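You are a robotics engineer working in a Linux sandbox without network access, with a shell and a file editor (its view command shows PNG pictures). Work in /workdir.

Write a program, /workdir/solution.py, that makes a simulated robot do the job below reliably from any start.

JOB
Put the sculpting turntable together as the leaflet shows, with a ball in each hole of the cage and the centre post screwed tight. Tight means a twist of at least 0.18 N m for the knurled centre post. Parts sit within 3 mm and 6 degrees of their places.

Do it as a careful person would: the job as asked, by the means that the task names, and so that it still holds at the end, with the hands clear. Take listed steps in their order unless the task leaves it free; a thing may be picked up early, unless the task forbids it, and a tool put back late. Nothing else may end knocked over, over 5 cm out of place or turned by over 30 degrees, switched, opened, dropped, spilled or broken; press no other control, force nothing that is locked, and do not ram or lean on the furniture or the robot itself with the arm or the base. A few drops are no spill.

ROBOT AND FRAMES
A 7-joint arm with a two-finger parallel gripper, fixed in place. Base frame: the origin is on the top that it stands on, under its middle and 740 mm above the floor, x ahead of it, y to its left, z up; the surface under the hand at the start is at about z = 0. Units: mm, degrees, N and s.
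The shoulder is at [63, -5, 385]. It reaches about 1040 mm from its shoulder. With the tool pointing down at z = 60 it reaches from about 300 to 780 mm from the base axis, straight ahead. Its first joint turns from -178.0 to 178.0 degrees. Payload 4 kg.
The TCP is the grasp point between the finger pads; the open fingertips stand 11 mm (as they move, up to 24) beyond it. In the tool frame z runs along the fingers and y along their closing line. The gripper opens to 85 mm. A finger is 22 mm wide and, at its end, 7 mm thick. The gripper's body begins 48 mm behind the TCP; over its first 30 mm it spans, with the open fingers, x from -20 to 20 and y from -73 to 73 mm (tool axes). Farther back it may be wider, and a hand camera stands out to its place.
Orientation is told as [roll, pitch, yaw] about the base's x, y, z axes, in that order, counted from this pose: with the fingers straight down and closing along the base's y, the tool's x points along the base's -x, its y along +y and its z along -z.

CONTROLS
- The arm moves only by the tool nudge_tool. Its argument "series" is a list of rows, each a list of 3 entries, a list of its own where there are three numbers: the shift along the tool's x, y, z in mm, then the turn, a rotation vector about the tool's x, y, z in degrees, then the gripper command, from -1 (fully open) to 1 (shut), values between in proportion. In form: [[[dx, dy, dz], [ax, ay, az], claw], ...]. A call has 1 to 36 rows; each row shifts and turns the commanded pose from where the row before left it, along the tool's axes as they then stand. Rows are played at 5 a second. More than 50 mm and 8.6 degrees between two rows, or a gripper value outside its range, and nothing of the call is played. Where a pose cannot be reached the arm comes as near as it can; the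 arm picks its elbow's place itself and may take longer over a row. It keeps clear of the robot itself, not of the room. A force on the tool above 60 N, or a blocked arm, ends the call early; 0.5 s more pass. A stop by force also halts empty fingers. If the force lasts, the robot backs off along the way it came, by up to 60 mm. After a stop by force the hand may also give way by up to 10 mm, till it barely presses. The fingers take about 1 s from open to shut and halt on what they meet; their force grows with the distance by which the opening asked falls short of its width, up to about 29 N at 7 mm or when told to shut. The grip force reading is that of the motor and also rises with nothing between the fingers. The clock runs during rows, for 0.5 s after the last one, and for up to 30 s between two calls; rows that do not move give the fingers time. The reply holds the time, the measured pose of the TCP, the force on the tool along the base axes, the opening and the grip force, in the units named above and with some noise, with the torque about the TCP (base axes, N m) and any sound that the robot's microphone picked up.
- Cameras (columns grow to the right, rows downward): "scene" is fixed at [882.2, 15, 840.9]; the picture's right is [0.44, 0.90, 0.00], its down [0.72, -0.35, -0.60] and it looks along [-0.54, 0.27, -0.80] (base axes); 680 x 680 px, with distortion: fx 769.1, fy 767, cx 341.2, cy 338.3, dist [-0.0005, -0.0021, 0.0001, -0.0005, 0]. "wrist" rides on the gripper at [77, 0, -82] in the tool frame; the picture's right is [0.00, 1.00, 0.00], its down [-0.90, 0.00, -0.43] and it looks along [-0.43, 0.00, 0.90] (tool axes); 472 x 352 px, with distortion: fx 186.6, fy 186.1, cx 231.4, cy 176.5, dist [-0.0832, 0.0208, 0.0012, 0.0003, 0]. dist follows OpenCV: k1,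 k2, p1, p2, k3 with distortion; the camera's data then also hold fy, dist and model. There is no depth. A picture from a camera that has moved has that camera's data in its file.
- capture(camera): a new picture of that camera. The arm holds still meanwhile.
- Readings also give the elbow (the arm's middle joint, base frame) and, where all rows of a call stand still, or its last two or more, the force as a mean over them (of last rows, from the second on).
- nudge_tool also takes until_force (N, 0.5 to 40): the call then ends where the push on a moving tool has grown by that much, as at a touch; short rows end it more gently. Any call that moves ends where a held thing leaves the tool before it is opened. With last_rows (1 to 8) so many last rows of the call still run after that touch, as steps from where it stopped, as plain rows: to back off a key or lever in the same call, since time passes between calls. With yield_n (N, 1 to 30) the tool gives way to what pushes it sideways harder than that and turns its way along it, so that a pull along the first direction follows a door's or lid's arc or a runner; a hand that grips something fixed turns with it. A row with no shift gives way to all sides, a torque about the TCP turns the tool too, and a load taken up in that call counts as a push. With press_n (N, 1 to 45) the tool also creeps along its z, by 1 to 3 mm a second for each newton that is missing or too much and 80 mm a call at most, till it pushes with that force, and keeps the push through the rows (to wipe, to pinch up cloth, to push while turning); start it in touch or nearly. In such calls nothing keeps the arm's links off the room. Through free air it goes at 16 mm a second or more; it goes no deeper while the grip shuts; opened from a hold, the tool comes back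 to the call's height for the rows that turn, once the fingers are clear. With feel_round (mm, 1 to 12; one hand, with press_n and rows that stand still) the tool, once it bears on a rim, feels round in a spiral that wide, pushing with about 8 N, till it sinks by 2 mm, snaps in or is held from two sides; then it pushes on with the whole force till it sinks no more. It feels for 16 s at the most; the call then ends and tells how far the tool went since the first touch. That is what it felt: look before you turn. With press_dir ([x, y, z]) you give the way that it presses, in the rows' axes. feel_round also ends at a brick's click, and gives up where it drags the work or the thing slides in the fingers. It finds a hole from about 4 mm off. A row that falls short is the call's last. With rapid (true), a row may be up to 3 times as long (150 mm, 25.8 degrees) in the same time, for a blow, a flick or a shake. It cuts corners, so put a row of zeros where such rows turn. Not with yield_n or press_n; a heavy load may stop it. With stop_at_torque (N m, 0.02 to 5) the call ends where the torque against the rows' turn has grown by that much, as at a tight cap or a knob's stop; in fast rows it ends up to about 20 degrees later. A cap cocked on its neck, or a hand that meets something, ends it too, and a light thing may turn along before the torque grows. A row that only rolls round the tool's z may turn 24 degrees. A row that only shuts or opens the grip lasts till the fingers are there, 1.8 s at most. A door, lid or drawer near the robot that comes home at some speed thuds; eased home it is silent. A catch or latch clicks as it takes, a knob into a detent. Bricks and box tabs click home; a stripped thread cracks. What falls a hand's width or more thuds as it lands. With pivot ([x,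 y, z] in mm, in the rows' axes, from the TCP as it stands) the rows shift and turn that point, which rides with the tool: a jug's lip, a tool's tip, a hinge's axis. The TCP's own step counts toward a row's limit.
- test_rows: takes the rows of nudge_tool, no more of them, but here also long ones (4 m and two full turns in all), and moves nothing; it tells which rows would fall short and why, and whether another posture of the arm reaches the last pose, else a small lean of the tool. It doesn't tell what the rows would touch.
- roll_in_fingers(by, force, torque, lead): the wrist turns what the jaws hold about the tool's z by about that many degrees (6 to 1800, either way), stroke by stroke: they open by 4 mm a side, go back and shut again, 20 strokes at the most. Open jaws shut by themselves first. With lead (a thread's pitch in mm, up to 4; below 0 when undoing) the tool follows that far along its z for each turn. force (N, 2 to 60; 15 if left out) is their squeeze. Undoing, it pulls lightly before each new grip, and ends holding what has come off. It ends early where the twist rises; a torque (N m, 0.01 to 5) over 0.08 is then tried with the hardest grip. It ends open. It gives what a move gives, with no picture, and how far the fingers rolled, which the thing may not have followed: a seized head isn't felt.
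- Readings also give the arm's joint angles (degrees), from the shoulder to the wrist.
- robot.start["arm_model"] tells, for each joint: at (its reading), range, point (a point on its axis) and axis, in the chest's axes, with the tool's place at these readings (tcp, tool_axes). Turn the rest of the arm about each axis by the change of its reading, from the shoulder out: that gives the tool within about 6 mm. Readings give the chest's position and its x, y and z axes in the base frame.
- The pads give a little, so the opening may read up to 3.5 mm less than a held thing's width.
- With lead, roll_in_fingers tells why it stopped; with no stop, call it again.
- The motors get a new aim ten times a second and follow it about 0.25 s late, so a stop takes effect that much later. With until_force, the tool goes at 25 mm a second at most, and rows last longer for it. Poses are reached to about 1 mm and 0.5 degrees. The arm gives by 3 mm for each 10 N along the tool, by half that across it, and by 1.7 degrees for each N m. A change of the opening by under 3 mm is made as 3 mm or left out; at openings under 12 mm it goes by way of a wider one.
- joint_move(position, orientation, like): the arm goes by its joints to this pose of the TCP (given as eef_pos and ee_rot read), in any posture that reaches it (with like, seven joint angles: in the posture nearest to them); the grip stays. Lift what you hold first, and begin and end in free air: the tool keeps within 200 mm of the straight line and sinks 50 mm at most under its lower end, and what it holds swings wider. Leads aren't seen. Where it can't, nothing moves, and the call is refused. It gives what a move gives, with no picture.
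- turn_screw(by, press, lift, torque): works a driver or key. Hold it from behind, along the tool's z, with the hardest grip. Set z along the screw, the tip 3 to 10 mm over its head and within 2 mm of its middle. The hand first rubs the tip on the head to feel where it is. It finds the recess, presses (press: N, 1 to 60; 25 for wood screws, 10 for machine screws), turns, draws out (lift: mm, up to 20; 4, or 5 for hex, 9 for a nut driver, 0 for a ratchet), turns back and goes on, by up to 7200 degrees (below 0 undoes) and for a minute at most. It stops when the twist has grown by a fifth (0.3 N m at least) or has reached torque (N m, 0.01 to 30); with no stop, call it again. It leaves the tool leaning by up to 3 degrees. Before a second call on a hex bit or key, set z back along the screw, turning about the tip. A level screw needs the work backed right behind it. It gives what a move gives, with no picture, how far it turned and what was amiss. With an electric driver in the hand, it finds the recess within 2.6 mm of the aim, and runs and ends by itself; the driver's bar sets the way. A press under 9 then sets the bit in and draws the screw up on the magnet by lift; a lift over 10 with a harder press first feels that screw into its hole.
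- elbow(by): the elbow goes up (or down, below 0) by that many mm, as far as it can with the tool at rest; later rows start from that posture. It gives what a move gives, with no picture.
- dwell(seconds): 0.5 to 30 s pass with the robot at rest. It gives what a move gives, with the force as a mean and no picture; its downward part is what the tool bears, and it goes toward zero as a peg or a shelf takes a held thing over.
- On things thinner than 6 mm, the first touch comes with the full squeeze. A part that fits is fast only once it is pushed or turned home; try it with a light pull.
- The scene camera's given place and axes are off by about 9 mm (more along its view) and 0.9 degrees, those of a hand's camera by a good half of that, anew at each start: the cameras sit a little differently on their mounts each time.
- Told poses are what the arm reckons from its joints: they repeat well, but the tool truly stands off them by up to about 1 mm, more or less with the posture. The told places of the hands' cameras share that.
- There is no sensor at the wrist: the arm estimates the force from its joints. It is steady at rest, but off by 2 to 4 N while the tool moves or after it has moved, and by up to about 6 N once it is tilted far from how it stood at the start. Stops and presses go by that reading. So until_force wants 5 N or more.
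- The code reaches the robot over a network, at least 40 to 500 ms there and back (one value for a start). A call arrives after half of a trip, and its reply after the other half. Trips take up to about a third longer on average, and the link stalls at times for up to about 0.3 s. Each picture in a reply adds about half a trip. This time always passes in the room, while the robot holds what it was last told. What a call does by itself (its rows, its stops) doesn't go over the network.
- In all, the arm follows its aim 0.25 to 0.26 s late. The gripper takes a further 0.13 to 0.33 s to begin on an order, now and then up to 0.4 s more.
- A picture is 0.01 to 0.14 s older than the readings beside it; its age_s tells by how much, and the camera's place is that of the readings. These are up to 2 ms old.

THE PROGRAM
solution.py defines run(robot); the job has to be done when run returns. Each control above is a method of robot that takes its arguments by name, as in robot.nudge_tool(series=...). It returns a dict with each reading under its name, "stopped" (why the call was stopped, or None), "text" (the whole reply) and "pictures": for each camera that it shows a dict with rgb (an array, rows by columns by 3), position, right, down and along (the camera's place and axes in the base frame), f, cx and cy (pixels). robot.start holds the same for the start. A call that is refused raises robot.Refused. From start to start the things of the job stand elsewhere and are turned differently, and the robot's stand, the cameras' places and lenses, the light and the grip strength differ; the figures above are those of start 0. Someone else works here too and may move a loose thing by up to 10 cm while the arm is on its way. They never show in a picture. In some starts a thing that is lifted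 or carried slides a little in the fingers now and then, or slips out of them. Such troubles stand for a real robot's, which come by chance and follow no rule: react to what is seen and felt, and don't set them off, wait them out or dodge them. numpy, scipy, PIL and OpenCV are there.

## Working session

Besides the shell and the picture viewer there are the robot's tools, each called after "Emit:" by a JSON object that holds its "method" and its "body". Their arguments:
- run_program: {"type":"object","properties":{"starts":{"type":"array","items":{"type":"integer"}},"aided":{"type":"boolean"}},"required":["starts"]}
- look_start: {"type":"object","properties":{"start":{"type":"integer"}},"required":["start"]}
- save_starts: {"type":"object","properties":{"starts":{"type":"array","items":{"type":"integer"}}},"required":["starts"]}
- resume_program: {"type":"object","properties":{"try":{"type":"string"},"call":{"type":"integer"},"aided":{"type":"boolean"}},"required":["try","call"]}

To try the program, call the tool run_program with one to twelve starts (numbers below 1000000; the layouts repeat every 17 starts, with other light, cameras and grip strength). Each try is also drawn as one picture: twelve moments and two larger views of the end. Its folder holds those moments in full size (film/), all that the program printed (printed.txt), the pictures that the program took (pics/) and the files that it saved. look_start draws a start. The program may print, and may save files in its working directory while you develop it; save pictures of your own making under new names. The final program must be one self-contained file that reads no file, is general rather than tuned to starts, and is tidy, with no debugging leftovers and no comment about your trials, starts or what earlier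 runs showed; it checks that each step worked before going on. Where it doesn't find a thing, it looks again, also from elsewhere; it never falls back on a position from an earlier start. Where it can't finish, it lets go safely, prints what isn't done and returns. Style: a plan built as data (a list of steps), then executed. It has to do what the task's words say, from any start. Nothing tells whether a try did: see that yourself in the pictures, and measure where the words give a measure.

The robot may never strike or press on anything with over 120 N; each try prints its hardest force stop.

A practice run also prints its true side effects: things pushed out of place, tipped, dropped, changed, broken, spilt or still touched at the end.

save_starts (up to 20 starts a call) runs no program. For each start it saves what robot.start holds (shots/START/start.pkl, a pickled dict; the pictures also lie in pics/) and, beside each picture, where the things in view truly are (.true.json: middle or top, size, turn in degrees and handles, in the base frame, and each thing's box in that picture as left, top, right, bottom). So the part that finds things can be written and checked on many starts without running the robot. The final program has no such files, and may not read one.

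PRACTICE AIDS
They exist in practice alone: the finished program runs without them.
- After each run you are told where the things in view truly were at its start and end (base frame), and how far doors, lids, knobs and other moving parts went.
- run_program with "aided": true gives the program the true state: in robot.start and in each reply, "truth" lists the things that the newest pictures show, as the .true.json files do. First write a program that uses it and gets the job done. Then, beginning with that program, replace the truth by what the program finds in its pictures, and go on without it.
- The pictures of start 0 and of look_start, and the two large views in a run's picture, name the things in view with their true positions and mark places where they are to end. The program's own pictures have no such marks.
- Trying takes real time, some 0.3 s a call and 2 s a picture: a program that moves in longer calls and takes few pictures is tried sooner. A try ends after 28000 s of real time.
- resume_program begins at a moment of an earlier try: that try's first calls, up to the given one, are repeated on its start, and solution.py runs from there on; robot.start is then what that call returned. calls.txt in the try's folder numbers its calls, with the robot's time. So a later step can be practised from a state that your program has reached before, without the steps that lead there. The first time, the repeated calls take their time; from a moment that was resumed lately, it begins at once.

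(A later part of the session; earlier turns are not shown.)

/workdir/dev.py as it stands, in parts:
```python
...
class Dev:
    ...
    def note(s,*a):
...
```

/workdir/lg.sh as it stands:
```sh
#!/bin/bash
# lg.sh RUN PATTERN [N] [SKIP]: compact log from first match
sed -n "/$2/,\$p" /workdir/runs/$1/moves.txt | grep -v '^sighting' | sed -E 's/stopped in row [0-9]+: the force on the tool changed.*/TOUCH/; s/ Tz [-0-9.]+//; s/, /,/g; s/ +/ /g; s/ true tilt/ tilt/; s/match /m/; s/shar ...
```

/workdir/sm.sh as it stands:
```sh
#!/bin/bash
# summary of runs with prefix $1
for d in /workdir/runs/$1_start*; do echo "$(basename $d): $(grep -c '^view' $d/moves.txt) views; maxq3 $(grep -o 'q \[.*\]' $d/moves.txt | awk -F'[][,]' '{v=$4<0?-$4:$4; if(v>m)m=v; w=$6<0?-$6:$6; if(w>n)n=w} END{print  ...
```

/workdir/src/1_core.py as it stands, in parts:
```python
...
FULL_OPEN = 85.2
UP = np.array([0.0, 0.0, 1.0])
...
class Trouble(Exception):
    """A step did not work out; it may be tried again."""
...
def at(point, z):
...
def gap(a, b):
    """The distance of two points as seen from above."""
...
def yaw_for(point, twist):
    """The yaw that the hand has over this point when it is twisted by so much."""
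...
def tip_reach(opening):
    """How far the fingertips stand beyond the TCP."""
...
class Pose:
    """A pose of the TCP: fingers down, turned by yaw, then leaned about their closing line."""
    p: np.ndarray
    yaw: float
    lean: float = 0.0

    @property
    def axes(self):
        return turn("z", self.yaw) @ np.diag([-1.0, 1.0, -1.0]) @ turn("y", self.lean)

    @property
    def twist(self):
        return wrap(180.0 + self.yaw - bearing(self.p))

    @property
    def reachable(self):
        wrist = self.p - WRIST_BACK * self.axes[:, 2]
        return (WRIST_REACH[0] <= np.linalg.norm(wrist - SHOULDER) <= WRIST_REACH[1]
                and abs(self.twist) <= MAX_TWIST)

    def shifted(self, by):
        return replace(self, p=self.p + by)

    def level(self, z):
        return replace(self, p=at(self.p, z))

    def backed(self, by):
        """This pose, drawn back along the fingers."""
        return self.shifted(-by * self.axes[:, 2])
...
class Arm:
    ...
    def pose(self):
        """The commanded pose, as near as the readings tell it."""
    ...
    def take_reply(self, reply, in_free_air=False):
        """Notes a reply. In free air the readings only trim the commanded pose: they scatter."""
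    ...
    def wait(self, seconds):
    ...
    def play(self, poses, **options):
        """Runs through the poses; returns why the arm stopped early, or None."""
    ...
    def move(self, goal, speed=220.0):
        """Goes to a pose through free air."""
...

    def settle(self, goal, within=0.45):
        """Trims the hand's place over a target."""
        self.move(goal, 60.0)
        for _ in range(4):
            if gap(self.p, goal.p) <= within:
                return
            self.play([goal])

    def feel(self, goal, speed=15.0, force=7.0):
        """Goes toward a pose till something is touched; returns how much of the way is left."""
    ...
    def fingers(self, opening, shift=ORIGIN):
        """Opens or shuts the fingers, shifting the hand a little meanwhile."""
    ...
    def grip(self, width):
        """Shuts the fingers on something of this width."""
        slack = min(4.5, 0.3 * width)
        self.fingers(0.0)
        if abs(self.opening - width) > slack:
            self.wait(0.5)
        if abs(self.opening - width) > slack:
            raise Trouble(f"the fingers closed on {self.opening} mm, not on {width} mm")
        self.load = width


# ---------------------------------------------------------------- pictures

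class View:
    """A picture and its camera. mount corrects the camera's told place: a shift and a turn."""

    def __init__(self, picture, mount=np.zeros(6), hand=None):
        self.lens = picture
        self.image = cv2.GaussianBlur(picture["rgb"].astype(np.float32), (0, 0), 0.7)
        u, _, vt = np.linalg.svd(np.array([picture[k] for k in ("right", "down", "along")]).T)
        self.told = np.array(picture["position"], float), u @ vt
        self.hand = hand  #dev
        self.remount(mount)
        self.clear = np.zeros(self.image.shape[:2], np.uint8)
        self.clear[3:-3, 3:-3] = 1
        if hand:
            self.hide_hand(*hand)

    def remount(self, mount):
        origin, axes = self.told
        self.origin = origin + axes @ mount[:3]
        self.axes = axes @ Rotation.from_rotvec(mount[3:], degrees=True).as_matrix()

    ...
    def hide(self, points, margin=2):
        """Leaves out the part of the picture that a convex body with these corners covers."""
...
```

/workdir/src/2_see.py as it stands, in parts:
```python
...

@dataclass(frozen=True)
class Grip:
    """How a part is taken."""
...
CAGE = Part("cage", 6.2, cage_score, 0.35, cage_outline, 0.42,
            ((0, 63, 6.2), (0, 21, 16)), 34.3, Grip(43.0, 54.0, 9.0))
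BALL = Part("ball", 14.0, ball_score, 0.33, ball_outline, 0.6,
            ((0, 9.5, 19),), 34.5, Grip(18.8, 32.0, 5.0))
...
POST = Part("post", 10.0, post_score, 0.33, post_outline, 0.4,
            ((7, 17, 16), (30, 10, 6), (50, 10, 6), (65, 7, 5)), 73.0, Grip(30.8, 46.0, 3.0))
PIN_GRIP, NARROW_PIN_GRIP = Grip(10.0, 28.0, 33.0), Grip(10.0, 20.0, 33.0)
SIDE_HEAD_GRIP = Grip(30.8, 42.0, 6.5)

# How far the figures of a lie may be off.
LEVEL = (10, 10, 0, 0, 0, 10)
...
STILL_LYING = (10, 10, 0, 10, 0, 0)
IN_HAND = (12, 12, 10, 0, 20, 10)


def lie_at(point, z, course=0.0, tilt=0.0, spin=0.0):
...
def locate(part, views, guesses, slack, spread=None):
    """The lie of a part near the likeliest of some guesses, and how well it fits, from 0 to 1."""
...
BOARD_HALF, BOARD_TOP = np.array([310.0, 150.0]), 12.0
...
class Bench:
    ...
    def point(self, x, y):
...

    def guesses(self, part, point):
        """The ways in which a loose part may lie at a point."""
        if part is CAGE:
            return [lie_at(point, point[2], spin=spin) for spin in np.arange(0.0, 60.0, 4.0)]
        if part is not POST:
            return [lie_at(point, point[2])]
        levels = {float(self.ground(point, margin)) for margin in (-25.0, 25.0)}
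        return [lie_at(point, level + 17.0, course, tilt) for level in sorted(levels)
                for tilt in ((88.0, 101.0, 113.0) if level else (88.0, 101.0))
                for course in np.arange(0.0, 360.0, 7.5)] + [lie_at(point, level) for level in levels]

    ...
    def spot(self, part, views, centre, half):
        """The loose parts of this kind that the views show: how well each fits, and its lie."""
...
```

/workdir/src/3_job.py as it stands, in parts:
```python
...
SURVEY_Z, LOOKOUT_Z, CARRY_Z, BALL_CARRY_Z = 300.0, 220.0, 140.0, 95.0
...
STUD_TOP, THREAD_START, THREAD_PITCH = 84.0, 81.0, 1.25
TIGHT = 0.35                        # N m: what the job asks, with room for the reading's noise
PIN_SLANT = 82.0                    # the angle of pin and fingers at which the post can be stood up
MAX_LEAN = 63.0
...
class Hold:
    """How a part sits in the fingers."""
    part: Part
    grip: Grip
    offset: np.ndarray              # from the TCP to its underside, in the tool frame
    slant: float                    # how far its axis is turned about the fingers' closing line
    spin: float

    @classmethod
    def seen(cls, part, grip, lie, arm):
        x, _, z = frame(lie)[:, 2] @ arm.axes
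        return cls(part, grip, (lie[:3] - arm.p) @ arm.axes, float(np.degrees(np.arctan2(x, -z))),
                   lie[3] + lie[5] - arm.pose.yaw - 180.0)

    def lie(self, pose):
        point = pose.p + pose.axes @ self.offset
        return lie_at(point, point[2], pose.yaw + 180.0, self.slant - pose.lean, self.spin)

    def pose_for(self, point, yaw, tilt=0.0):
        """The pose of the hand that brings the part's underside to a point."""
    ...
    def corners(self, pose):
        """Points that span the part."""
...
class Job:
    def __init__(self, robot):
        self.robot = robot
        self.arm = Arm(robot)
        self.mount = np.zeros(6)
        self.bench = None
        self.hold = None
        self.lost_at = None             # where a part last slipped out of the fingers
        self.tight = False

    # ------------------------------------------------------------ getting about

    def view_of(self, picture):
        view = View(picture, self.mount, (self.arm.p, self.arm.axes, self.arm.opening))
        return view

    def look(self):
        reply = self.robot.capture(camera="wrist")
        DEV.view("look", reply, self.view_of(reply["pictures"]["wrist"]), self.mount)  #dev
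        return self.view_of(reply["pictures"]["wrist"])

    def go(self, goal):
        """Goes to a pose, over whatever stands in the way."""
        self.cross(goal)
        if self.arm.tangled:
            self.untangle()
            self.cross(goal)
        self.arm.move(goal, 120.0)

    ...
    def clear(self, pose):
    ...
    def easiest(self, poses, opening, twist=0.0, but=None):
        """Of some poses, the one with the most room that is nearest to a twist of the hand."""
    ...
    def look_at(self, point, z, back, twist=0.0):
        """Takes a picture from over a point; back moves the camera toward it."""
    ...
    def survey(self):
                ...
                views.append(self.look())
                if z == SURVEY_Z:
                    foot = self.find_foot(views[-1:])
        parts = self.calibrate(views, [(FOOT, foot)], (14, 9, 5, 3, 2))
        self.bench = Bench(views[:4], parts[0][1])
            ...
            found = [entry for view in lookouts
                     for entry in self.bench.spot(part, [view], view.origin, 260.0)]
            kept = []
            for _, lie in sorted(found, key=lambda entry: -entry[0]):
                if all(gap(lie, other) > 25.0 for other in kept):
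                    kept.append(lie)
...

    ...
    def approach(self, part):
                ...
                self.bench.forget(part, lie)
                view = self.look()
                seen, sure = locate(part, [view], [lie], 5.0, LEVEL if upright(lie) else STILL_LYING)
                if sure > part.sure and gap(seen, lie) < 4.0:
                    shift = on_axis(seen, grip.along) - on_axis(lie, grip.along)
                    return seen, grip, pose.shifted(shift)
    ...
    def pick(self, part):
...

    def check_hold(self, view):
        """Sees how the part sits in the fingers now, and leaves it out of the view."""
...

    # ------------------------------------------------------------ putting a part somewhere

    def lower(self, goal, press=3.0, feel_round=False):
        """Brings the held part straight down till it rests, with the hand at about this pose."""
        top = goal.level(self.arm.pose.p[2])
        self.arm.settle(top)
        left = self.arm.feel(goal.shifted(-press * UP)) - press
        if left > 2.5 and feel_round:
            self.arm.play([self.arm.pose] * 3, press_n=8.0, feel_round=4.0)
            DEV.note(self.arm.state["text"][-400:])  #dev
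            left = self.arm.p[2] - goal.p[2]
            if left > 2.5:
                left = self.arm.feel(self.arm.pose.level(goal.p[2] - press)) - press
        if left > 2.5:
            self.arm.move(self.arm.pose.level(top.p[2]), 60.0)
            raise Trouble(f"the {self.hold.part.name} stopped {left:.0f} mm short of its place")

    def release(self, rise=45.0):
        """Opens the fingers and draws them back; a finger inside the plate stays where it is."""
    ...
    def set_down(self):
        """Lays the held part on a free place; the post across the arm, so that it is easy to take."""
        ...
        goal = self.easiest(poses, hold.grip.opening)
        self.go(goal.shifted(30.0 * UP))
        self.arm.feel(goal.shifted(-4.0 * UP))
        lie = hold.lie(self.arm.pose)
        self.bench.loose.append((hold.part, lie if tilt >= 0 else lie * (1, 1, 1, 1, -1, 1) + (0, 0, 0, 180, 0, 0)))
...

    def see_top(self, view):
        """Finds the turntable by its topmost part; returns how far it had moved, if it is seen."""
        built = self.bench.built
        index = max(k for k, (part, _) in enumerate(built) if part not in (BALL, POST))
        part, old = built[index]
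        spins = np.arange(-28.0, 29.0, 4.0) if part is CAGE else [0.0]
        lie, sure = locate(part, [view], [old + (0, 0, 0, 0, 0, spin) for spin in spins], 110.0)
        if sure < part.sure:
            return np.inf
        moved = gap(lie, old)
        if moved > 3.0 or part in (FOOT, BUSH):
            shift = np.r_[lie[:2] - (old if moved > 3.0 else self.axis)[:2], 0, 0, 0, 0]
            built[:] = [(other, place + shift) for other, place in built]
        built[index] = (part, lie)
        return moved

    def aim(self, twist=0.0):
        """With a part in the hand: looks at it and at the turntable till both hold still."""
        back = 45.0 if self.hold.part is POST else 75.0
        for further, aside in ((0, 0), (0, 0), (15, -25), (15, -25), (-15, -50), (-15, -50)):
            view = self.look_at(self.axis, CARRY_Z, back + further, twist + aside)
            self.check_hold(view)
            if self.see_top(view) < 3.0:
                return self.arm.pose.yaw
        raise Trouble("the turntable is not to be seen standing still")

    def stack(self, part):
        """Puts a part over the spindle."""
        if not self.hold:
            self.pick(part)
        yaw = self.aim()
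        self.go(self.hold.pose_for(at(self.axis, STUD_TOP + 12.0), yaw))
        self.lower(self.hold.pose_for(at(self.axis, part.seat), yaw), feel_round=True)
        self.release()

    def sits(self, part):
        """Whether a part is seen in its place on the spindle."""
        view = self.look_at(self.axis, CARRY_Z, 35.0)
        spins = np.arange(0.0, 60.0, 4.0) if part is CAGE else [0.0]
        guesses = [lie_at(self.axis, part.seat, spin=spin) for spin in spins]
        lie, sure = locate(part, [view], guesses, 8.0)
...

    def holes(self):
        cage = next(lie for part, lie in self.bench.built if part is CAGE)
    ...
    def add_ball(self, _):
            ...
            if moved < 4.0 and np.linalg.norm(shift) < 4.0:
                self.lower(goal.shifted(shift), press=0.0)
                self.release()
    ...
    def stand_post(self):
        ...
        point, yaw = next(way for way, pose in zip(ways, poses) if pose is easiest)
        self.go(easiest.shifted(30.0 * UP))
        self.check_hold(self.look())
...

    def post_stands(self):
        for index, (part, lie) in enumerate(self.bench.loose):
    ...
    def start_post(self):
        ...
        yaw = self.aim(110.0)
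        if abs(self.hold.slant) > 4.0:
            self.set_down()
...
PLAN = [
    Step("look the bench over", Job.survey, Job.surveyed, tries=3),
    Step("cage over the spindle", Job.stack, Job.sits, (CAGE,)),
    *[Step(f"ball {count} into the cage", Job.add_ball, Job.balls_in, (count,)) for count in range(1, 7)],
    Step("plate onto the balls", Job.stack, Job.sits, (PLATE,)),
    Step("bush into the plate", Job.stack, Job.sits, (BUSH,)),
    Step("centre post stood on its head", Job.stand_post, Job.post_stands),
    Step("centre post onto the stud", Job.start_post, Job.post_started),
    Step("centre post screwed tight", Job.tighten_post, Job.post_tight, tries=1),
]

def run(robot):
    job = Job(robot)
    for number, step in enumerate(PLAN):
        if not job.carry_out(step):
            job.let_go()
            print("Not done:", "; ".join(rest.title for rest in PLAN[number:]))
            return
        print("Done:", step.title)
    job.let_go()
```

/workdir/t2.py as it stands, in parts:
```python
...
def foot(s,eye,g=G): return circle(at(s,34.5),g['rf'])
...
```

View /workdir/pics/a.png

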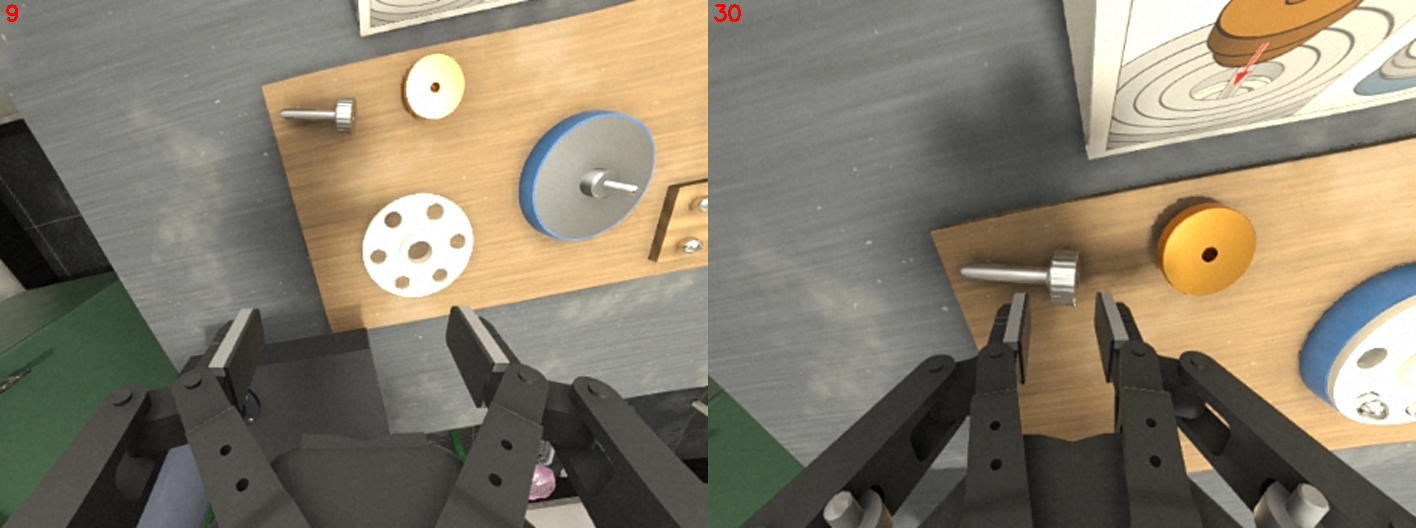

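```bash
cd /workdir
./lg.sh 015_start9 'hold post \[-3[23]\.. *0\. *2' 14 | grep -v '^view'
python3 - <<'EOF'
p='src/2_see.py'; s=open(p).read()
s=s.replace("IN_HAND = (12, 12, 10, 0, 20, 10)\n","RAISED = (10, 10, 10, 0, 0, 0)\nON_STUD = (0.7, 0.7, 10, 0, 0, 0)\n")
s=s.replace("ball_outline, 0.6,","ball_outline, 0.52,")
s=s.replace('''    def guesses(self, part, point):''','''    @property
    def axis(self):
        """The foot's lie, which is that of the turntable's axis."""
        return self.built[0][1]

    def top_seen(self, index, lie):
        """Notes where a part of the turntable was seen. The rest follow it, but for its play."""
        part, old = self.built[index]
        off = (lie - self.axis)[:2]
        shift = (lie - old)[:2] if gap(lie, old) > 6.0 else off * max(
            1.0 - PLAY[part.name] / (np.linalg.norm(off) + 1e-9), 0.0)
        self.built = [(other, place + np.r_[shift, 0, 0, 0, 0]) for other, place in self.built]
        self.built[index] = (part, lie)

    def guesses(self, part, point):''')
s=s.replace('''SIDE_HEAD_GRIP = Grip(30.8, 42.0, 6.5)
''','''SIDE_HEAD_GRIP = Grip(30.8, 42.0, 6.5)
PLAY = {"foot": 0.0, "cage": 1.0, "plate": 2.5, "bush": 0.0}    # how far off the axis each may sit
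''')
open(p,'w').write(s)

p='src/3_job.py'; s=open(p).read()
s=s.replace('''TIGHT = 0.35                        # N m: what the job asks, with room for the reading's noise
''','''SLIDE = 6.5                         # how far a part may have slid down in the fingers
TIGHT, TIGHT_AIM = 0.21, 0.28       # N m: the 0.18 of the job with room for noise, and what is aimed at
''')
s=s.replace('''    spin: float

    @classmethod''','''    spin: float
    misses: int = 0                 # how often it did not get to its place

    @classmethod''')
s=s.replace("        self.tight = False\n\n","        self.twist = 0.0                # the most twist that the post has taken\n\n")
a=s.index('    def view_of(self, picture):'); b=s.index('    def go(self, goal):')
s=s[:a]+'''    def view_of(self, picture):
        """A picture of the hand's camera, without the fingers and what they hold."""
        view = View(picture, self.mount, (self.arm.p, self.arm.axes, self.arm.opening))
        if self.hold:
            view.hide(self.hold.corners(self.arm.pose), 4)
        return view

    def look(self):
        reply = self.robot.capture(camera="wrist")
        DEV.view("look", reply, self.view_of(reply["pictures"]["wrist"]), self.mount)  #dev
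        if self.hold: DEV.lie(self.hold.part.name, self.hold.lie(replace(self.arm.pose, p=self.arm.p)), 0, 0)  #dev
        return self.view_of(reply["pictures"]["wrist"])

'''+s[b:]
s=s.replace('''                     for entry in self.bench.spot(part, [view], view.origin, 260.0)]
''','''                     for entry in self.bench.spot(part, [view], view.origin, 260.0)
                     if part is not BALL or entry[1][2] > BOARD_TOP]
''')
a=s.index('    def check_hold(self, view):'); b=s.index('    def release(self')
s=s[:a]+'''    # ------------------------------------------------------------ putting a part somewhere

    def lower(self, goal, within, press=3.0, rounds=0):
        """Brings the held part straight down, feeling round for its hole if it rests too high.

        Returns whether the hand got within so much of the goal.
        """
        self.arm.settle(goal.level(self.arm.pose.p[2]))
        for left in range(rounds, -1, -1):
            self.arm.feel(self.arm.pose.level(goal.p[2] - press))
            DEV.note("short", self.hold.part.name, round(self.arm.p[2] - goal.p[2], 1))  #dev
            if self.arm.p[2] - goal.p[2] < within:
                return True
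            if left:
                self.arm.play([self.arm.pose] * 3, press_n=8.0, feel_round=4.0)
        return False

'''+s[b:]
s=s.replace('''        self.go(goal.shifted(30.0 * UP))
        self.arm.feel(goal.shifted(-4.0 * UP))
''','''        self.go(goal.shifted(55.0 * UP))
        self.arm.feel(goal.shifted(-4.0 * UP), 22.0)
''')
a=s.index('    @property\n    def axis(self):'); b=s.index('    def holes(self):')
s=s[:a]+'''    def see_top(self, view):
        """Finds the turntable by its topmost part; returns how far it had moved, if it is seen."""
        built = self.bench.built
        index = max(k for k, (part, _) in enumerate(built) if part not in (BALL, POST))
        part, old = built[index]
        spins = np.arange(-28.0, 29.0, 4.0) if part is CAGE else [0.0]
        lie, sure = locate(part, [view], [old + (0, 0, 0, 0, 0, spin) for spin in spins], 110.0)
        if sure < part.sure:
            return np.inf
        self.bench.top_seen(index, lie)
        return gap(lie, old)

    def aim(self, twist=0.0):
        """With a part in the hand: looks at the turntable till it holds still; returns the hand's yaw."""
        back = 45.0 if self.hold.part is POST else 70.0
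        for further, aside in ((0, 0), (0, 0), (15, -25), (15, -25), (-15, -50), (-15, -50)):
            if self.see_top(self.look_at(self.bench.axis, CARRY_Z, back + further, twist + aside)) < 4.0:
                return self.arm.pose.yaw
        raise Trouble("the turntable is not to be seen standing still")

    def stack(self, part):
        """Puts a part over the spindle."""
        if not self.hold:
            self.pick(part)
        yaw = self.aim()
        above = self.hold.pose_for(at(self.bench.axis, STUD_TOP + 12.0), yaw)
        self.go(above)
        if not self.lower(self.hold.pose_for(at(self.bench.axis, part.seat), yaw), SLIDE, rounds=2):
            self.arm.move(self.arm.pose.level(above.p[2]), 60.0)
            raise Trouble(f"the {part.name} did not go down to its place")
        self.release()

    def sits(self, part):
        """Whether a part is seen in its place on the spindle. One that is perched there counts as loose."""
        spins = np.arange(0.0, 60.0, 4.0) if part is CAGE else [0.0]
        perched = []
        for twist in (0.0, 60.0, -60.0):
            view = self.look_at(self.bench.axis, CARRY_Z, 35.0, twist)
            lie, sure = locate(part, [view], [lie_at(self.bench.axis, part.seat, spin=s) for s in spins], 20.0)
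            raised, surer = locate(part, [view], [lie + (0, 0, rise, 0, 0, 0) for rise in (0, 6, 12)], 12.0, RAISED)
            if sure > part.sure and abs(raised[2] - part.seat) < 3.5:
                self.bench.built.append((part, lie_at(self.bench.axis, part.seat)))
                self.bench.top_seen(-1, lie)
                return True
            if surer > part.sure and raised[2] > part.seat:
                perched = [(part, raised)]
        self.bench.loose += perched
        return False

'''+s[b:]
s=s.replace('''            view = self.look()
            self.check_hold(view)
            moved, shift = self.see_top(view), self.holes()[index] - hole
''','''            moved = self.see_top(self.look())
            shift = self.holes()[index] - hole
''')
s=s.replace("self.lower(goal.shifted(shift), press=0.0)","self.lower(goal.shifted(shift), SLIDE, press=0.0)")
a=s.index('        self.go(easiest.shifted(30.0 * UP))'); b=s.index('    def post_stands(self):')
s=s[:a]+'''        self.go(easiest.shifted(25.0 * UP))
        if self.hold: self.look()  #dev
        self.arm.feel(easiest.shifted(-12.0 * UP), 12.0, 6.0)
        self.release(55.0)
        self.bench.loose.append((POST, lie_at(point, point[2])))

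'''+s[b:]
a=s.index('        if abs(self.hold.slant) > 4.0:'); b=s.index('@dataclass(frozen=True)\nclass Step')
s=s[:a]+'''        above = self.hold.pose_for(at(self.bench.axis, STUD_TOP + 10.0), yaw)
        self.go(above)
        self.lower(self.hold.pose_for(at(self.bench.axis, THREAD_START), yaw), 1.5, press=4.0, rounds=1)
        centre = self.hold.lie(self.arm.pose)
        self.arm.play([self.hold.pose_for(centre, yaw - angle) for angle in np.arange(20.0, 201.0, 20.0)],
                      press_n=5.0)
        if self.arm.feel(self.arm.pose.shifted(7.0 * UP), 6.0, 8.0) < 3.0:
            self.arm.move(self.arm.pose.level(above.p[2]), 20.0)
            raise Trouble("the thread did not take")
        self.release(LOOKOUT_Z - 25.0 - self.arm.p[2])

    def post_on_stud(self):
        """Whether the post is seen standing on the stud; notes how high."""
        bench = self.bench
        bench.built = [entry for entry in bench.built if entry[0] is not POST]
        bench.built.append((POST, lie_at(bench.axis, THREAD_START)))
        self.arm.fingers(FULL_OPEN)
        for twist in (self.arm.pose.twist, 70.0, 0.0):
            view = self.look_at(bench.axis, LOOKOUT_Z - 25.0, -40.0, twist)
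            self.see_top(view)
            lie, sure = locate(POST, [view], [lie_at(bench.axis, z) for z in (73, 77, 81)], 1.0, ON_STUD)
            if sure > 0.5:
                bench.built[-1] = (POST, lie)
                return True
        bench.built.pop()
        return False

    def tighten_post(self):
        """Rolls the post down the stud till the twist rises, then pulls it tight."""
        def by_head(point, z):
            return Pose(at(point, z + 4.0 + tip_reach(POST.grip.width)), yaw_for(point, 70.0))

        lie = self.bench.built[-1][1]
        grasp = by_head(lie, np.clip(lie[2], POST.seat, THREAD_START - 1.0))
        self.arm.fingers(POST.grip.opening)
        self.go(grasp.level(LOOKOUT_Z - 25.0))
        self.arm.settle(grasp.shifted(25.0 * UP))
        if self.arm.feel(grasp) < 3.0:
            for _ in range(4):
                if self.arm.roll(900.0, TIGHT, THREAD_PITCH):
                    break
            self.arm.fingers(POST.grip.opening)
            self.arm.move(by_head(self.arm.p, POST.seat))
            self.twist = self.arm.wring(POST.grip.width, TIGHT_AIM)
            self.arm.fingers(POST.grip.opening)
        self.arm.move(self.arm.pose.level(LOOKOUT_Z - 25.0), 80.0)

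    def post_tight(self):
        print(f"The post took a twist of {self.twist:.2f} N m.")
        return self.post_on_stud() and self.bench.built[-1][1][2] < POST.seat + 4.0 and self.twist >= TIGHT

    # ------------------------------------------------------------ running the plan

    def attempt(self, title, action, *arguments):
        DEV.note("==", title, action.__name__)  #dev
        try:
            return action(self, *arguments)
        except (Trouble, self.robot.Refused) as trouble:
            print(f"{title}: {trouble}")
            DEV.note("!!", trouble)  #dev
            return False

    def carry_out(self, step):
        """Does a step and checks it, several times if need be; returns whether it is done."""
        for _ in range(step.tries):
            self.attempt(step.title, step.do, *step.arguments)
            if self.hold:
                self.attempt(step.title, Job.recover)
            if not self.hold and self.attempt(step.title, step.check, *step.arguments):
                return True
        return False

    def recover(self):
        """A part did not get to its place: it has fallen, or it is tried again, or taken afresh."""
        if self.arm.load is None:
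            self.arm.wait(1.0)
            if self.arm.opening < 4.0:
                self.hold, self.lost_at = None, self.arm.p
                self.arm.move(self.arm.pose.level(max(self.arm.p[2], CARRY_Z)), 80.0)
                return
            self.hold.misses += 1
        self.hold.misses += 1
        if self.hold.misses > 1:
            self.set_down()

    def lay_aside(self):
        if self.hold:
            self.set_down()

    def withdraw(self):
        """Opens the hand and lifts it clear."""
        self.hold = None
        self.arm.fingers(max(self.arm.opening, POST.grip.opening))
        self.arm.move(self.arm.pose.level(max(self.arm.p[2], LOOKOUT_Z)), 80.0)


'''+s[b:]
s=s.replace("self.axis","self.bench.axis")
s=s.replace("Job.start_post, Job.post_started","Job.start_post, Job.post_on_stud").replace("Job.post_tight, tries=1","Job.post_tight, tries=4")
a=s.index('def run(robot):')
s=s[:a]+'''def run(robot):
    job = Job(robot)
    for number, step in enumerate(PLAN):
        if not job.carry_out(step):
            print("Not done:", "; ".join(rest.title for rest in PLAN[number:]))
            break
        if False:  #dev
            print("Done:", step.title)  #dev
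    else:
        print("The turntable is put together.")
    for action in (Job.lay_aside, Job.withdraw):
        job.attempt("letting go", action)
'''
s=s.replace('''        if False:  #dev
            print("Done:", step.title)  #dev
''','')
open(p,'w').write(s)

p='src/1_core.py'; s=open(p).read()
s=s.replace('''        self.load = width

''','''        self.load = width

    def roll(self, angle, torque, lead):
        """Screws on what stands between the open fingers; returns why it stopped early, or None."""
        stopped = self.take_reply(self.robot.roll_in_fingers(by=angle, force=20, torque=torque, lead=lead))
        DEV.note("rolled", self.state["fingers rolled"], self.state["strokes"], stopped)  #dev
        self.asked = self.opening
        return stopped

    def wring(self, width, aim):
        """Grips a knob and turns it clockwise in small steps; returns the most twist that it took."""
        start, most = self.pose, 0.0
        self.wait(1.0)
        idle = self.state["torque"][2]
        self.grip(width)
        for angle in np.arange(3.0, 100.0, 3.0):
            self.play([replace(start, yaw=start.yaw - angle)] * 5)
            most = max(most, self.state["torque"][2] - idle)
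            DEV.note("wring", angle, round(self.state["torque"][2] - idle, 2), self.state["finger_force"])  #dev
            if most >= aim:
                break
        return most

''')
s=s.replace("def settle(self, goal, within=0.45):","def settle(self, goal, within=0.5):")
open(p,'w').write(s)
EOF
python3 build.py; python3 -m pyflakes solution.py 2>/dev/null | head
```

```text
hold post [-32.9 0. 24.2] 81.9
 457.1 [194.4,320.2,64.5] [0.0,-21.7,157.4] F [-1.9,-1.5,-0.6] op 9.9 
 458.5 [194.9,319.9,140.2] [0.1,-21.7,157.3] F [-0.7,-1.6,-0.4] op 9.9 
 460.6 [316.8,332.2,139.9] [-0.1,-22.1,-173.9] F [-1.8,0.2,1.6] op 0.0 stopped in row 7: the held thing left the tool; the commanded pose is
!! the part slipped out of the fingers
 462.1 [316.6,332.2,139.6] [0.0,-22.1,-173.9] F [-2.0,-2.2,0.3] op 66.8 
 463.9 [316.8,332.5,139.7] [0.0,-22.1,-173.9] F [-1.7,-1.8,0.1] op 85.3 
== centre post stood on its head post_stands
== centre post stood on its head stand_post
 465.3 [317.2,331.5,139.8] [-174.2] F [-1.5,-0.7,0.8] op 85.3 
 467.7 [304.9,316.8,220.8] [-127.5] F [-0.5,-1.4,-0.1] op 85.3 
lie post [533.2 236.7 39. 0.2 102.8 0. ] m0.42 s0.38 ERR [ 255.3 -151.1 8.3] tilt 100 yaw -118.0
lie post [291.1 416. 28.3 308.2 100.4 0. ] m0.67 s0.78 ERR [ 0.4 1. -1. ] tilt 100 yaw -118.0
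1446 lines
```

Emit:
{"method": "run_program", "body": {"starts": [2,5,8,15,4,6,7,10], "aided": true}}

```text
start 2: the program ran to its end; ended at 686 s after 313 calls; force stops 0; side effects: none; picture: runs/017_start2/film.png
truly, at the start (base frame, mm): white ball cage middle [245.0, 223.0, 20.0], turned 0.0 degrees; steel ball middle [565.0, 168.0, 31.0], turned 0.0 degrees; steel ball middle [610.0, 168.0, 31.0], turned 0.0 degrees; steel ball middle [655.0, 168.0, 31.0], turned 0.0 degrees; steel ball middle [565.0, 218.0, 31.0], turned 0.0 degrees; steel ball middle [610.0, 218.0, 31.0], turned 0.0 degrees; steel ball middle [655.0, 218.0, 31.0], turned 0.0 degrees; aluminium turntable plate middle [635.0, 333.0, 22.0], turned 0.0 degrees; bronze bush middle [270.0, 378.0, 23.0], turned 72.0 degrees; knurled centre post middle [173.0, 371.0, 23.0], turned 119.0 degrees
truly, at the end (base frame, mm): aluminium turntable plate middle [429.0, 269.0, 53.0], turned 5.0 degrees; bronze bush middle [428.0, 269.0, 62.0], turned 48.0 degrees; knurled centre post middle [429.0, 269.0, 108.0], turned -140.0 degrees; blue turntable foot middle [429.0, 269.0, 48.0], turned 0.0 degrees; turntable parts board middle [430.0, 268.0, 12.0], turned 0.0 degrees; turntable leaflet middle [430.0, 535.0, 133.0], turned 0.0 degrees
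centre post stood on its head: the part slipped out of the fingers
The post took a twist of 0.30 N m.
The turntable is put together.

start 5: the program ran to its end; ended at 628 s after 275 calls; force stops 0; side effects: none; picture: runs/017_start5/film.png
truly, at the start (base frame, mm): white ball cage middle [195.0, 273.0, 20.0], turned 0.0 degrees; steel ball middle [515.0, 218.0, 31.0], turned 0.0 degrees; steel ball middle [560.0, 218.0, 31.0], turned 0.0 degrees; steel ball middle [605.0, 218.0, 31.0], turned 0.0 degrees; steel ball middle [515.0, 268.0, 31.0], turned 0.0 degrees; steel ball middle [560.0, 268.0, 31.0], turned 0.0 degrees; steel ball middle [605.0, 268.0, 31.0], turned 0.0 degrees; aluminium turntable plate middle [585.0, 383.0, 22.0], turned 0.0 degrees; bronze bush middle [185.0, 423.0, 23.0], turned 9.0 degrees; knurled centre post middle [61.0, 450.0, 17.0], turned 139.0 degrees; blue turntable foot middle [380.0, 318.0, 48.0], turned 0.0 degrees; turntable parts board middle [380.0, 318.0, 12.0], turned 0.0 degrees; turntable leaflet middle [380.0, 585.0, 133.0], turned 0.0 degrees
truly, at the end (base frame, mm): aluminium turntable plate middle [380.0, 317.0, 53.0], turned 9.0 degrees; bronze bush middle [379.0, 317.0, 62.0], turned -23.0 degrees; knurled centre post middle [380.0, 317.0, 108.0], turned 13.0 degrees; blue turntable foot middle [380.0, 317.0, 48.0], turned 0.0 degrees; turntable parts board middle [380.0, 318.0, 12.0], turned 0.0 degrees; turntable leaflet middle [380.0, 585.0, 133.0], turned 0.0 degrees
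The post took a twist of 0.43 N m.
The turntable is put together.

start 8: the program ran to its end; ended at 734 s after 281 calls; force stops 0; side effects: none; picture: runs/017_start8/film.png
truly, at the start (base frame, mm): white ball cage middle [195.0, 223.0, 20.0], turned 0.0 degrees; steel ball middle [515.0, 168.0, 31.0], turned 0.0 degrees; steel ball middle [560.0, 168.0, 31.0], turned 0.0 degrees; steel ball middle [605.0, 168.0, 31.0], turned 0.0 degrees; steel ball middle [515.0, 218.0, 31.0], turned 0.0 degrees; steel ball middle [560.0, 218.0, 31.0], turned 0.0 degrees; steel ball middle [605.0, 218.0, 31.0], turned 0.0 degrees; aluminium turntable plate middle [585.0, 333.0, 22.0], turned 0.0 degrees; bronze bush middle [368.0, 384.0, 23.0], turned -154.0 degrees; knurled centre post middle [97.0, 345.0, 23.0], turned 45.0 degrees; turntable leaflet middle [381.0, 535.0, 133.0], turned 0.0 degrees; blue turntable foot middle [380.0, 268.0, 48.0], turned 0.0 degrees; turntable parts board middle [380.0, 268.0, 12.0], turned 0.0 degrees
truly, at the end (base frame, mm): aluminium turntable plate middle [380.0, 268.0, 53.0], turned 6.0 degrees; bronze bush middle [380.0, 268.0, 62.0], turned 175.0 degrees; knurled centre post middle [380.0, 268.0, 108.0], turned 19.0 degrees; blue turntable foot middle [380.0, 268.0, 48.0], turned 0.0 degrees; turntable parts board middle [380.0, 268.0, 12.0], turned 0.0 degrees; turntable leaflet middle [381.0, 535.0, 133.0], turned 0.0 degrees
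The post took a twist of 0.38 N m.
The turntable is put together.

start 15: the program ran to its end; ended at 659 s after 265 calls; force stops 0; side effects: none; picture: runs/017_start15/film.png
truly, at the start (base frame, mm): white ball cage middle [195.0, 273.0, 20.0], turned 0.0 degrees; steel ball middle [515.0, 218.0, 31.0], turned 0.0 degrees; steel ball middle [560.0, 218.0, 31.0], turned 0.0 degrees; steel ball middle [605.0, 218.0, 31.0], turned 0.0 degrees; steel ball middle [515.0, 268.0, 31.0], turned 0.0 degrees; steel ball middle [560.0, 268.0, 31.0], turned 0.0 degrees; steel ball middle [605.0, 268.0, 31.0], turned 0.0 degrees; aluminium turntable plate middle [585.0, 383.0, 22.0], turned 0.0 degrees; bronze bush middle [224.0, 431.0, 23.0], turned 38.0 degrees; blue turntable foot middle [380.0, 318.0, 48.0], turned 0.0 degrees; turntable parts board middle [380.0, 318.0, 12.0], turned 0.0 degrees; turntable leaflet middle [380.0, 585.0, 133.0], turned 0.0 degrees
truly, at the end (base frame, mm): aluminium turntable plate middle [380.0, 318.0, 53.0], turned 8.0 degrees; bronze bush middle [380.0, 317.0, 62.0], turned 14.0 degrees; knurled centre post middle [380.0, 318.0, 108.0], turned 14.0 degrees; blue turntable foot middle [380.0, 318.0, 48.0], turned 0.0 degrees; turntable parts board middle [380.0, 318.0, 12.0], turned 0.0 degrees; turntable leaflet middle [380.0, 585.0, 133.0], turned 0.0 degrees
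The post took a twist of 0.42 N m.
The turntable is put together.

start 4: the program ran to its end; ended at 644 s after 290 calls; force stops 0; side effects: none; picture: runs/017_start4/film.png
truly, at the start (base frame, mm): white ball cage middle [245.0, 273.0, 20.0], turned 0.0 degrees; steel ball middle [565.0, 218.0, 31.0], turned 0.0 degrees; steel ball middle [610.0, 218.0, 31.0], turned 0.0 degrees; steel ball middle [655.0, 218.0, 31.0], turned 0.0 degrees; steel ball middle [565.0, 268.0, 31.0], turned 0.0 degrees; steel ball middle [610.0, 268.0, 31.0], turned 0.0 degrees; steel ball middle [655.0, 268.0, 31.0], turned 0.0 degrees; aluminium turntable plate middle [635.0, 383.0, 22.0], turned 0.0 degrees; bronze bush middle [219.0, 435.0, 23.0], turned 122.0 degrees; knurled centre post middle [141.0, 453.0, 21.0], turned 92.0 degrees; turntable leaflet middle [430.0, 585.0, 133.0], turned 0.0 degrees; blue turntable foot middle [430.0, 318.0, 48.0], turned 0.0 degrees; turntable parts board middle [430.0, 318.0, 12.0], turned 0.0 degrees
truly, at the end (base frame, mm): white ball cage middle [431.0, 318.0, 42.0], turned -17.0 degrees; aluminium turntable plate middle [431.0, 317.0, 53.0], turned 8.0 degrees; bronze bush middle [431.0, 318.0, 62.0], turned 93.0 degrees; knurled centre post middle [431.0, 318.0, 108.0], turned -43.0 degrees; blue turntable foot middle [431.0, 318.0, 48.0], turned -1.0 degrees; turntable parts board middle [430.0, 318.0, 12.0], turned 0.0 degrees; turntable leaflet middle [430.0, 585.0, 133.0], turned 0.0 degrees
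The post took a twist of 0.31 N m.
The turntable is put together.

start 6: the program ran to its end; ended at 806 s after 383 calls; force stops 0; side effects: none; picture: runs/017_start6/film.png
truly, at the start (base frame, mm): white ball cage middle [248.0, 173.0, 20.0], turned 171.0 degrees; steel ball middle [565.0, 168.0, 31.0], turned 0.0 degrees; steel ball middle [610.0, 168.0, 31.0], turned 0.0 degrees; steel ball middle [655.0, 168.0, 31.0], turned 0.0 degrees; steel ball middle [565.0, 218.0, 31.0], turned 0.0 degrees; steel ball middle [610.0, 218.0, 31.0], turned 0.0 degrees; steel ball middle [655.0, 218.0, 31.0], turned 0.0 degrees; aluminium turntable plate middle [635.0, 333.0, 22.0], turned 0.0 degrees; bronze bush middle [304.0, 300.0, 23.0], turned -138.0 degrees; knurled centre post middle [86.0, 340.0, 11.0], turned 176.0 degrees; blue turntable foot middle [430.0, 268.0, 48.0], turned 0.0 degrees; turntable parts board middle [430.0, 268.0, 12.0], turned 0.0 degrees; turntable leaflet middle [430.0, 535.0, 133.0], turned 0.0 degrees
truly, at the end (base frame, mm): white ball cage middle [430.0, 268.0, 42.0], turned 159.0 degrees; aluminium turntable plate middle [430.0, 269.0, 53.0], turned 5.0 degrees; bronze bush middle [430.0, 269.0, 62.0], turned -132.0 degrees; knurled centre post middle [430.0, 268.0, 108.0], turned 40.0 degrees; blue turntable foot middle [430.0, 268.0, 48.0], turned 0.0 degrees; turntable parts board middle [430.0, 268.0, 12.0], turned 0.0 degrees; turntable leaflet middle [430.0, 535.0, 133.0], turned 0.0 degrees
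centre post stood on its head: the part slipped out of the fingers
centre post onto the stud: the part slipped out of the fingers
The post took a twist of 0.31 N m.
The turntable is put together.

start 7: the program ran to its end; ended at 730 s after 293 calls; force stops 0; side effects: none; picture: runs/017_start7/film.png
truly, at the start (base frame, mm): white ball cage middle [129.0, -242.0, 20.0], turned -98.0 degrees; steel ball middle [168.0, -565.0, 31.0], turned -90.0 degrees; steel ball middle [168.0, -610.0, 31.0], turned -90.0 degrees; steel ball middle [168.0, -655.0, 31.0], turned -90.0 degrees; steel ball middle [218.0, -565.0, 31.0], turned -90.0 degrees; steel ball middle [218.0, -610.0, 31.0], turned -90.0 degrees; steel ball middle [218.0, -655.0, 31.0], turned -90.0 degrees; aluminium turntable plate middle [333.0, -635.0, 22.0], turned -90.0 degrees; bronze bush middle [375.0, -266.0, 23.0], turned -139.0 degrees; knurled centre post middle [377.0, -125.0, 17.0], turned 82.0 degrees; turntable leaflet middle [535.0, -430.0, 133.0], turned -90.0 degrees; blue turntable foot middle [268.0, -430.0, 48.0], turned -90.0 degrees; turntable parts board middle [268.0, -430.0, 12.0], turned -90.0 degrees
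truly, at the end (base frame, mm): white ball cage middle [273.0, -437.0, 42.0], turned -90.0 degrees; aluminium turntable plate middle [273.0, -437.0, 53.0], turned -89.0 degrees; bronze bush middle [273.0, -437.0, 62.0], turned -165.0 degrees; knurled centre post middle [273.0, -437.0, 108.0], turned -136.0 degrees; blue turntable foot middle [273.0, -437.0, 48.0], turned -91.0 degrees; turntable parts board middle [268.0, -430.0, 12.0], turned -90.0 degrees; turntable leaflet middle [535.0, -430.0, 133.0], turned -90.0 degrees
The post took a twist of 0.34 N m.
The turntable is put together.

start 10: the program ran to its end; ended at 867 s after 361 calls; force stops 0; side effects: none; picture: runs/017_start10/film.png
truly, at the start (base frame, mm): white ball cage middle [245.0, 223.0, 20.0], turned 0.0 degrees; steel ball middle [565.0, 168.0, 31.0], turned 0.0 degrees; steel ball middle [610.0, 168.0, 31.0], turned 0.0 degrees; steel ball middle [655.0, 168.0, 31.0], turned 0.0 degrees; steel ball middle [565.0, 218.0, 31.0], turned 0.0 degrees; steel ball middle [610.0, 218.0, 31.0], turned 0.0 degrees; steel ball middle [655.0, 218.0, 31.0], turned 0.0 degrees; aluminium turntable plate middle [635.0, 333.0, 22.0], turned 0.0 degrees; bronze bush middle [496.0, 387.0, 23.0], turned -146.0 degrees; knurled centre post middle [133.0, 365.0, 23.0], turned -86.0 degrees; blue turntable foot middle [430.0, 268.0, 48.0], turned 0.0 degrees; turntable parts board middle [430.0, 268.0, 12.0], turned 0.0 degrees
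truly, at the end (base frame, mm): white ball cage middle [425.0, 270.0, 42.0], turned -15.0 degrees; aluminium turntable plate middle [425.0, 271.0, 53.0], turned 6.0 degrees; bronze bush middle [425.0, 271.0, 62.0], turned -153.0 degrees; knurled centre post middle [425.0, 270.0, 108.0], turned 11.0 degrees; blue turntable foot middle [425.0, 270.0, 48.0], turned -1.0 degrees; turntable parts board middle [430.0, 268.0, 12.0], turned 0.0 degrees; turntable leaflet middle [430.0, 535.0, 133.0], turned 0.0 degrees
centre post onto the stud: the post is not to be found
centre post onto the stud: the post is not to be found
The post took a twist of 0.37 N m.
The turntable is put together.
```

```bash
cd /workdir; cp -r src src_017; ./sm.sh 017 | grep views; python3 foot.py 017; echo; ./lg.sh 017_start10 '== centre post onto the stud start_post' 60 | grep -v '^view\|^elbow\|^chest\|^joints' | head -50
```

```text
017_start10: 85 views; maxq3 70 maxq5  81; jm 0
017_start15: 52 views; maxq3 67 maxq5  62; jm 0
017_start2: 58 views; maxq3 61 maxq5 58; jm 0
017_start4: 51 views; maxq3  59 maxq5 57; jm 0
017_start5: 48 views; maxq3 62 maxq5  57; jm 0
017_start6: 70 views; maxq3 65 maxq5 54; jm 0
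017_start7: 52 views; maxq3 66 maxq5 60; jm 0
017_start8: 51 views; maxq3 62 maxq5 57; jm 0
017_start10 v50 centre/post_on_stud [-5, 2]
017_start15 
017_start2 v57 centre/post_on_stud [-1, 1]
017_start4 
017_start5 
017_start6 
017_start7 v50 centre/post_on_stud [5, -7]
017_start8 

== centre post onto the stud start_post
lie post [610.7 194.3 24. 0. 0. 0. ] m0.57 s0.67 ERR [ 0.7 0.3 -0. ] tilt 0 yaw -90.0
lie post [610.7 194.3 24. 0. 0. -0. ] m0.53 s0.68 ERR [ 0.7 0.3 -0. ] tilt 0 yaw -90.0
 384.2 [591.8,188.7,139.7] [-160.4] F [-1.6,0.3,1.1] op 46.0 
 385.1 [610.9,194.6,139.5] [-160.4] F [-1.6,0.9,0.3] op 46.0 
lie post [610.9 194.5 24. 0. 0. 0. ] m0.74 s0.79 ERR [0.9 0.5 0. ] tilt 0 yaw -90.0
 390.5 [610.2,193.8,51.4] [-160.4] F [-1.5,0.5,1.2] op 46.0 
 392.4 [610.1,193.8,51.8] [-160.7] F [-2.0,-0.2,1.8] op 29.5 
hold post [ 1.2 0. 27.8] -0.4
 394.2 [610.9,194.2,76.4] [-160.7] F [-1.3,-0.3,-1.3] op 29.5 
 395.5 [610.1,194.2,140.1] [-160.7] F [-1.8,1.3,-1.5] op 29.5 
 399.6 [462.9,237.6,139.6] [-44.3] F [-1.2,-0.7,-1.1] op 29.5 
lie post [462.1 238.4 111.8 135.8 -0.4 -19.4] m0.00 s0.00 ERR [-0.8 1.2 -0.2] tilt 1 yaw 23.0
lie bush [430.8 268.6 51.4 0. 0. -4.6] m0.86 s0.92 ERR [-0.2 0.6 0.7] tilt 0 yaw -152.0
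 400.9 [432.3,267.6,140.0] [-43.9] F [-0.2,0.5,-0.9] op 29.5 
 401.7 [430.9,268.3,121.9] [-44.4] F [-0.7,0.9,-0.2] op 29.5 
 402.5 [431.1,268.2,122.3] [-44.4] F [-0.6,0.8,-0.3] op 29.5 
 404.5 [432.3,268.0,111.4] [-44.0] F [-1.6,-0.1,1.3] op 29.5 TOUCH
 405.9 [431.8,268.0,111.1] [-44.1] F [-2.3,-0.1,0.9] op 29.5 TOUCH
short post 2.3
 423.3 [426.1,269.2,106.8] [0.5,-1.1,-45.0] F [3.3,-5.1,7.1] op 29.5 
 424.1 [426.1,269.3,106.8] [0.3,-1.2,-45.2] F [1.9,-6.0,11.3] op 29.5 
short post -2.0
 429.9 [425.7,269.7,106.1] [115.9] F [4.7,-5.8,3.6] op 29.5 
 431.7 [424.8,270.3,105.9] [115.7] F [-1.5,0.8,0.7] op 29.5 TOUCH
 433.5 [424.8,270.3,105.9] [115.6] F [-0.8,0.6,0.3] op 29.5 TOUCH
 434.8 [425.2,270.0,105.9] [115.6] F [-0.1,0.2,0.5] op 46.0 
 437.4 [425.1,269.1,195.5] [115.6] F [-1.4,0.5,0.7] op 46.5 
== centre post onto the stud post_on_stud
 439.0 [425.0,269.1,195.4] [115.6] F [-1.3,0.5,0.7] op 85.2 
 440.2 [442.1,230.4,194.9] [106.0] F [-1.5,0.5,0.4] op 85.2 
lie bush [445.5 305.5 51.4 0. 0. -3.4] m0.35 s0.38 ERR [20.5 34.5 0.7] tilt 0 yaw -152.0
lie post [429.1 268.6 74.8 0. 0. 0. ] m0.14 s0.15 ERR [ 4.1 -1.4 -5.2] tilt 0 yaw -177.0
 446.4 [420.3,306.8,194.6] [-74.2] F [-0.7,-0.1,1.1] op 85.2 
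lie bush [426.2 267.9 51.4 0. 0. -4.6] m0.45 s0.55 ERR [ 1.2 -3.1 0.7] tilt 0 yaw -152.0
lie post [429.1 268.2 72.1 0. 0. 0. ] m0.19 s0.21 ERR [ 4.1 -1.8 -7.9] tilt 0 yaw -177.0
 449.6 [463.6,292.6,194.6] [-144.1] F [-2.3,0.3,0.8] op 85.2 
lie bush [425.6 271.9 51.4 0. 0. 3.8] m0.38 s0.64 ERR [0.6 0.9 0.7] tilt 0 yaw -152.0
lie post [429.1 268.6 81.2 0. 0. 0. ] m0.24 s0.27 ERR [ 4.1 -1.4 1.2] tilt 0 yaw -177.0
== centre post onto the stud start_post
 450.8 [447.8,280.6,220.1] [-144.0] F [-1.7,0.6,0.4] op 85.2 
lie post [539.7 236.1 28.3 2.6 85.8 0. ] m0.35 s0.56 ERR [149.6 -32.3 -84.1] tilt 0 yaw -177.0
lie post [540.6 188.5 27.8 0.9 83.2 0. ] m0.28 s0.67 ERR [150.4 -80.9 -83.1] tilt 0 yaw -177.0
 458.6 [546.9,245.3,139.5] [155.5] F [-1.1,0.3,0.9] op 85.2 
 459.6 [547.0,245.9,100.1] [155.2] F [-1.3,-0.2,1.5] op 85.2 
 460.8 [546.6,245.6,140.8] [155.2] F [-0.4,1.1,0.6] op 85.2 
 464.5 [559.3,218.1,140.1] [-104.6] F [-1.3,0.0,0.0] op 85.2 
 465.5 [559.3,218.2,99.8] [-104.7] F [-0.3,-0.1,1.5] op 85.2 
lie post [666.7 180.6 30.8 174.3 92.2 0. ] m0.21 s0.19 ERR [206.9 -86. -85.5] tilt 0 yaw -177.0
lie post [674.9 242.9 39. 179.8 106. 0. ] m0.28 s0.17 ERR [216.2 -27. -85.6] tilt 0 yaw -177.0
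```

```bash
cd /workdir; grep -h "^short" runs/017_start*/moves.txt | awk '{a[$2]=a[$2]" "$3} END{for(k in a)print k,a[k]}'; echo; for s in 2 4 5 6 7 8 10 15; do echo -n "$s: "; grep -E "^rolled|^wring" runs/017_start$s/moves.txt | awk '/^rolled/{printf "R%s%s ",$2,($4=="None"?"":"!")} /^wring/{printf "%s ",$3; f=$4} END{print "grip",f}'; done; echo; grep -h "^hole" runs/01[57]_start*/moves.txt | sed -E 's/hole \[.*\] ([0-9.]+) true (\[\]|\[\[).*/\2 \1/' | sort -k1,1 -k2,2n | awk '{a[$1]=a[$1]" "$2; n[$1]++} END{for(k in a){m=split(a[k],v," "); print k,m,"low",v[1],v[2],v[3],v[5],"high",v[m-4],v[m-2],v[m-1],v[m]}}'
```

```text
ball  0.3 -0.6 -0.0 0.4 -0.5 0.4 -0.4 0.1 -0.2 -1.3 -1.0 0.4 -0.3 -0.0 -0.9 -0.0 -0.4 -0.5 0.8 -0.1 0.0 0.5 -0.4 0.2 0.1 0.9 -0.8 -0.5 0.0 -0.1 0.0 -0.2 -0.3 0.2 0.2 -0.8 -0.5 -0.1 -0.3 0.5 0.2 0.2 -0.6 -0.4 -1.0 0.3 0.3 -0.5
plate  -0.2 -0.2 -0.9 -0.3 -0.6 -0.5 -0.5 -0.3
bush  -0.5 -0.4 -0.5 -0.4 -0.5 -0.4 -0.4 -0.4
cage  -0.6 -0.4 -0.3 -1.3 -0.4 -0.4 -0.4 -1.0
post  2.3 -2.0 0.1 -0.3 0.4 -0.1 0.4 1.7 0.6 0.1

2: R900.0 R820.0 R259.0! 0.3 grip 19.7
4: R900.0 R820.0 R258.0! 0.31 grip 30.2
5: R900.0 R820.0 R233.0! 0.11 0.18 0.15 0.09 0.1 0.05 -0.05 -0.11 0.18 0.24 0.17 0.43 grip 26.3
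6: R900.0 R820.0 R259.0! 0.22 0.31 grip 41.1
7: R900.0 R820.0 R219.0! 0.0 0.23 0.34 grip 44.2
8: R900.0 R830.0 R226.0! -0.03 0.06 0.07 -0.18 -0.49 -0.28 0.09 0.38 grip 43.1
10: R900.0 R820.0 R234.0! 0.37 grip 21.4
15: R900.0 R820.0 R233.0! 0.26 0.25 0.42 grip 38.9

[[ 320 low 0.037 0.037 0.039 0.042 high 0.163 0.165 0.175 0.183
[] 226 low 0.0 0.0 0.0 0.001 high 0.015 0.016 0.019 0.022
```

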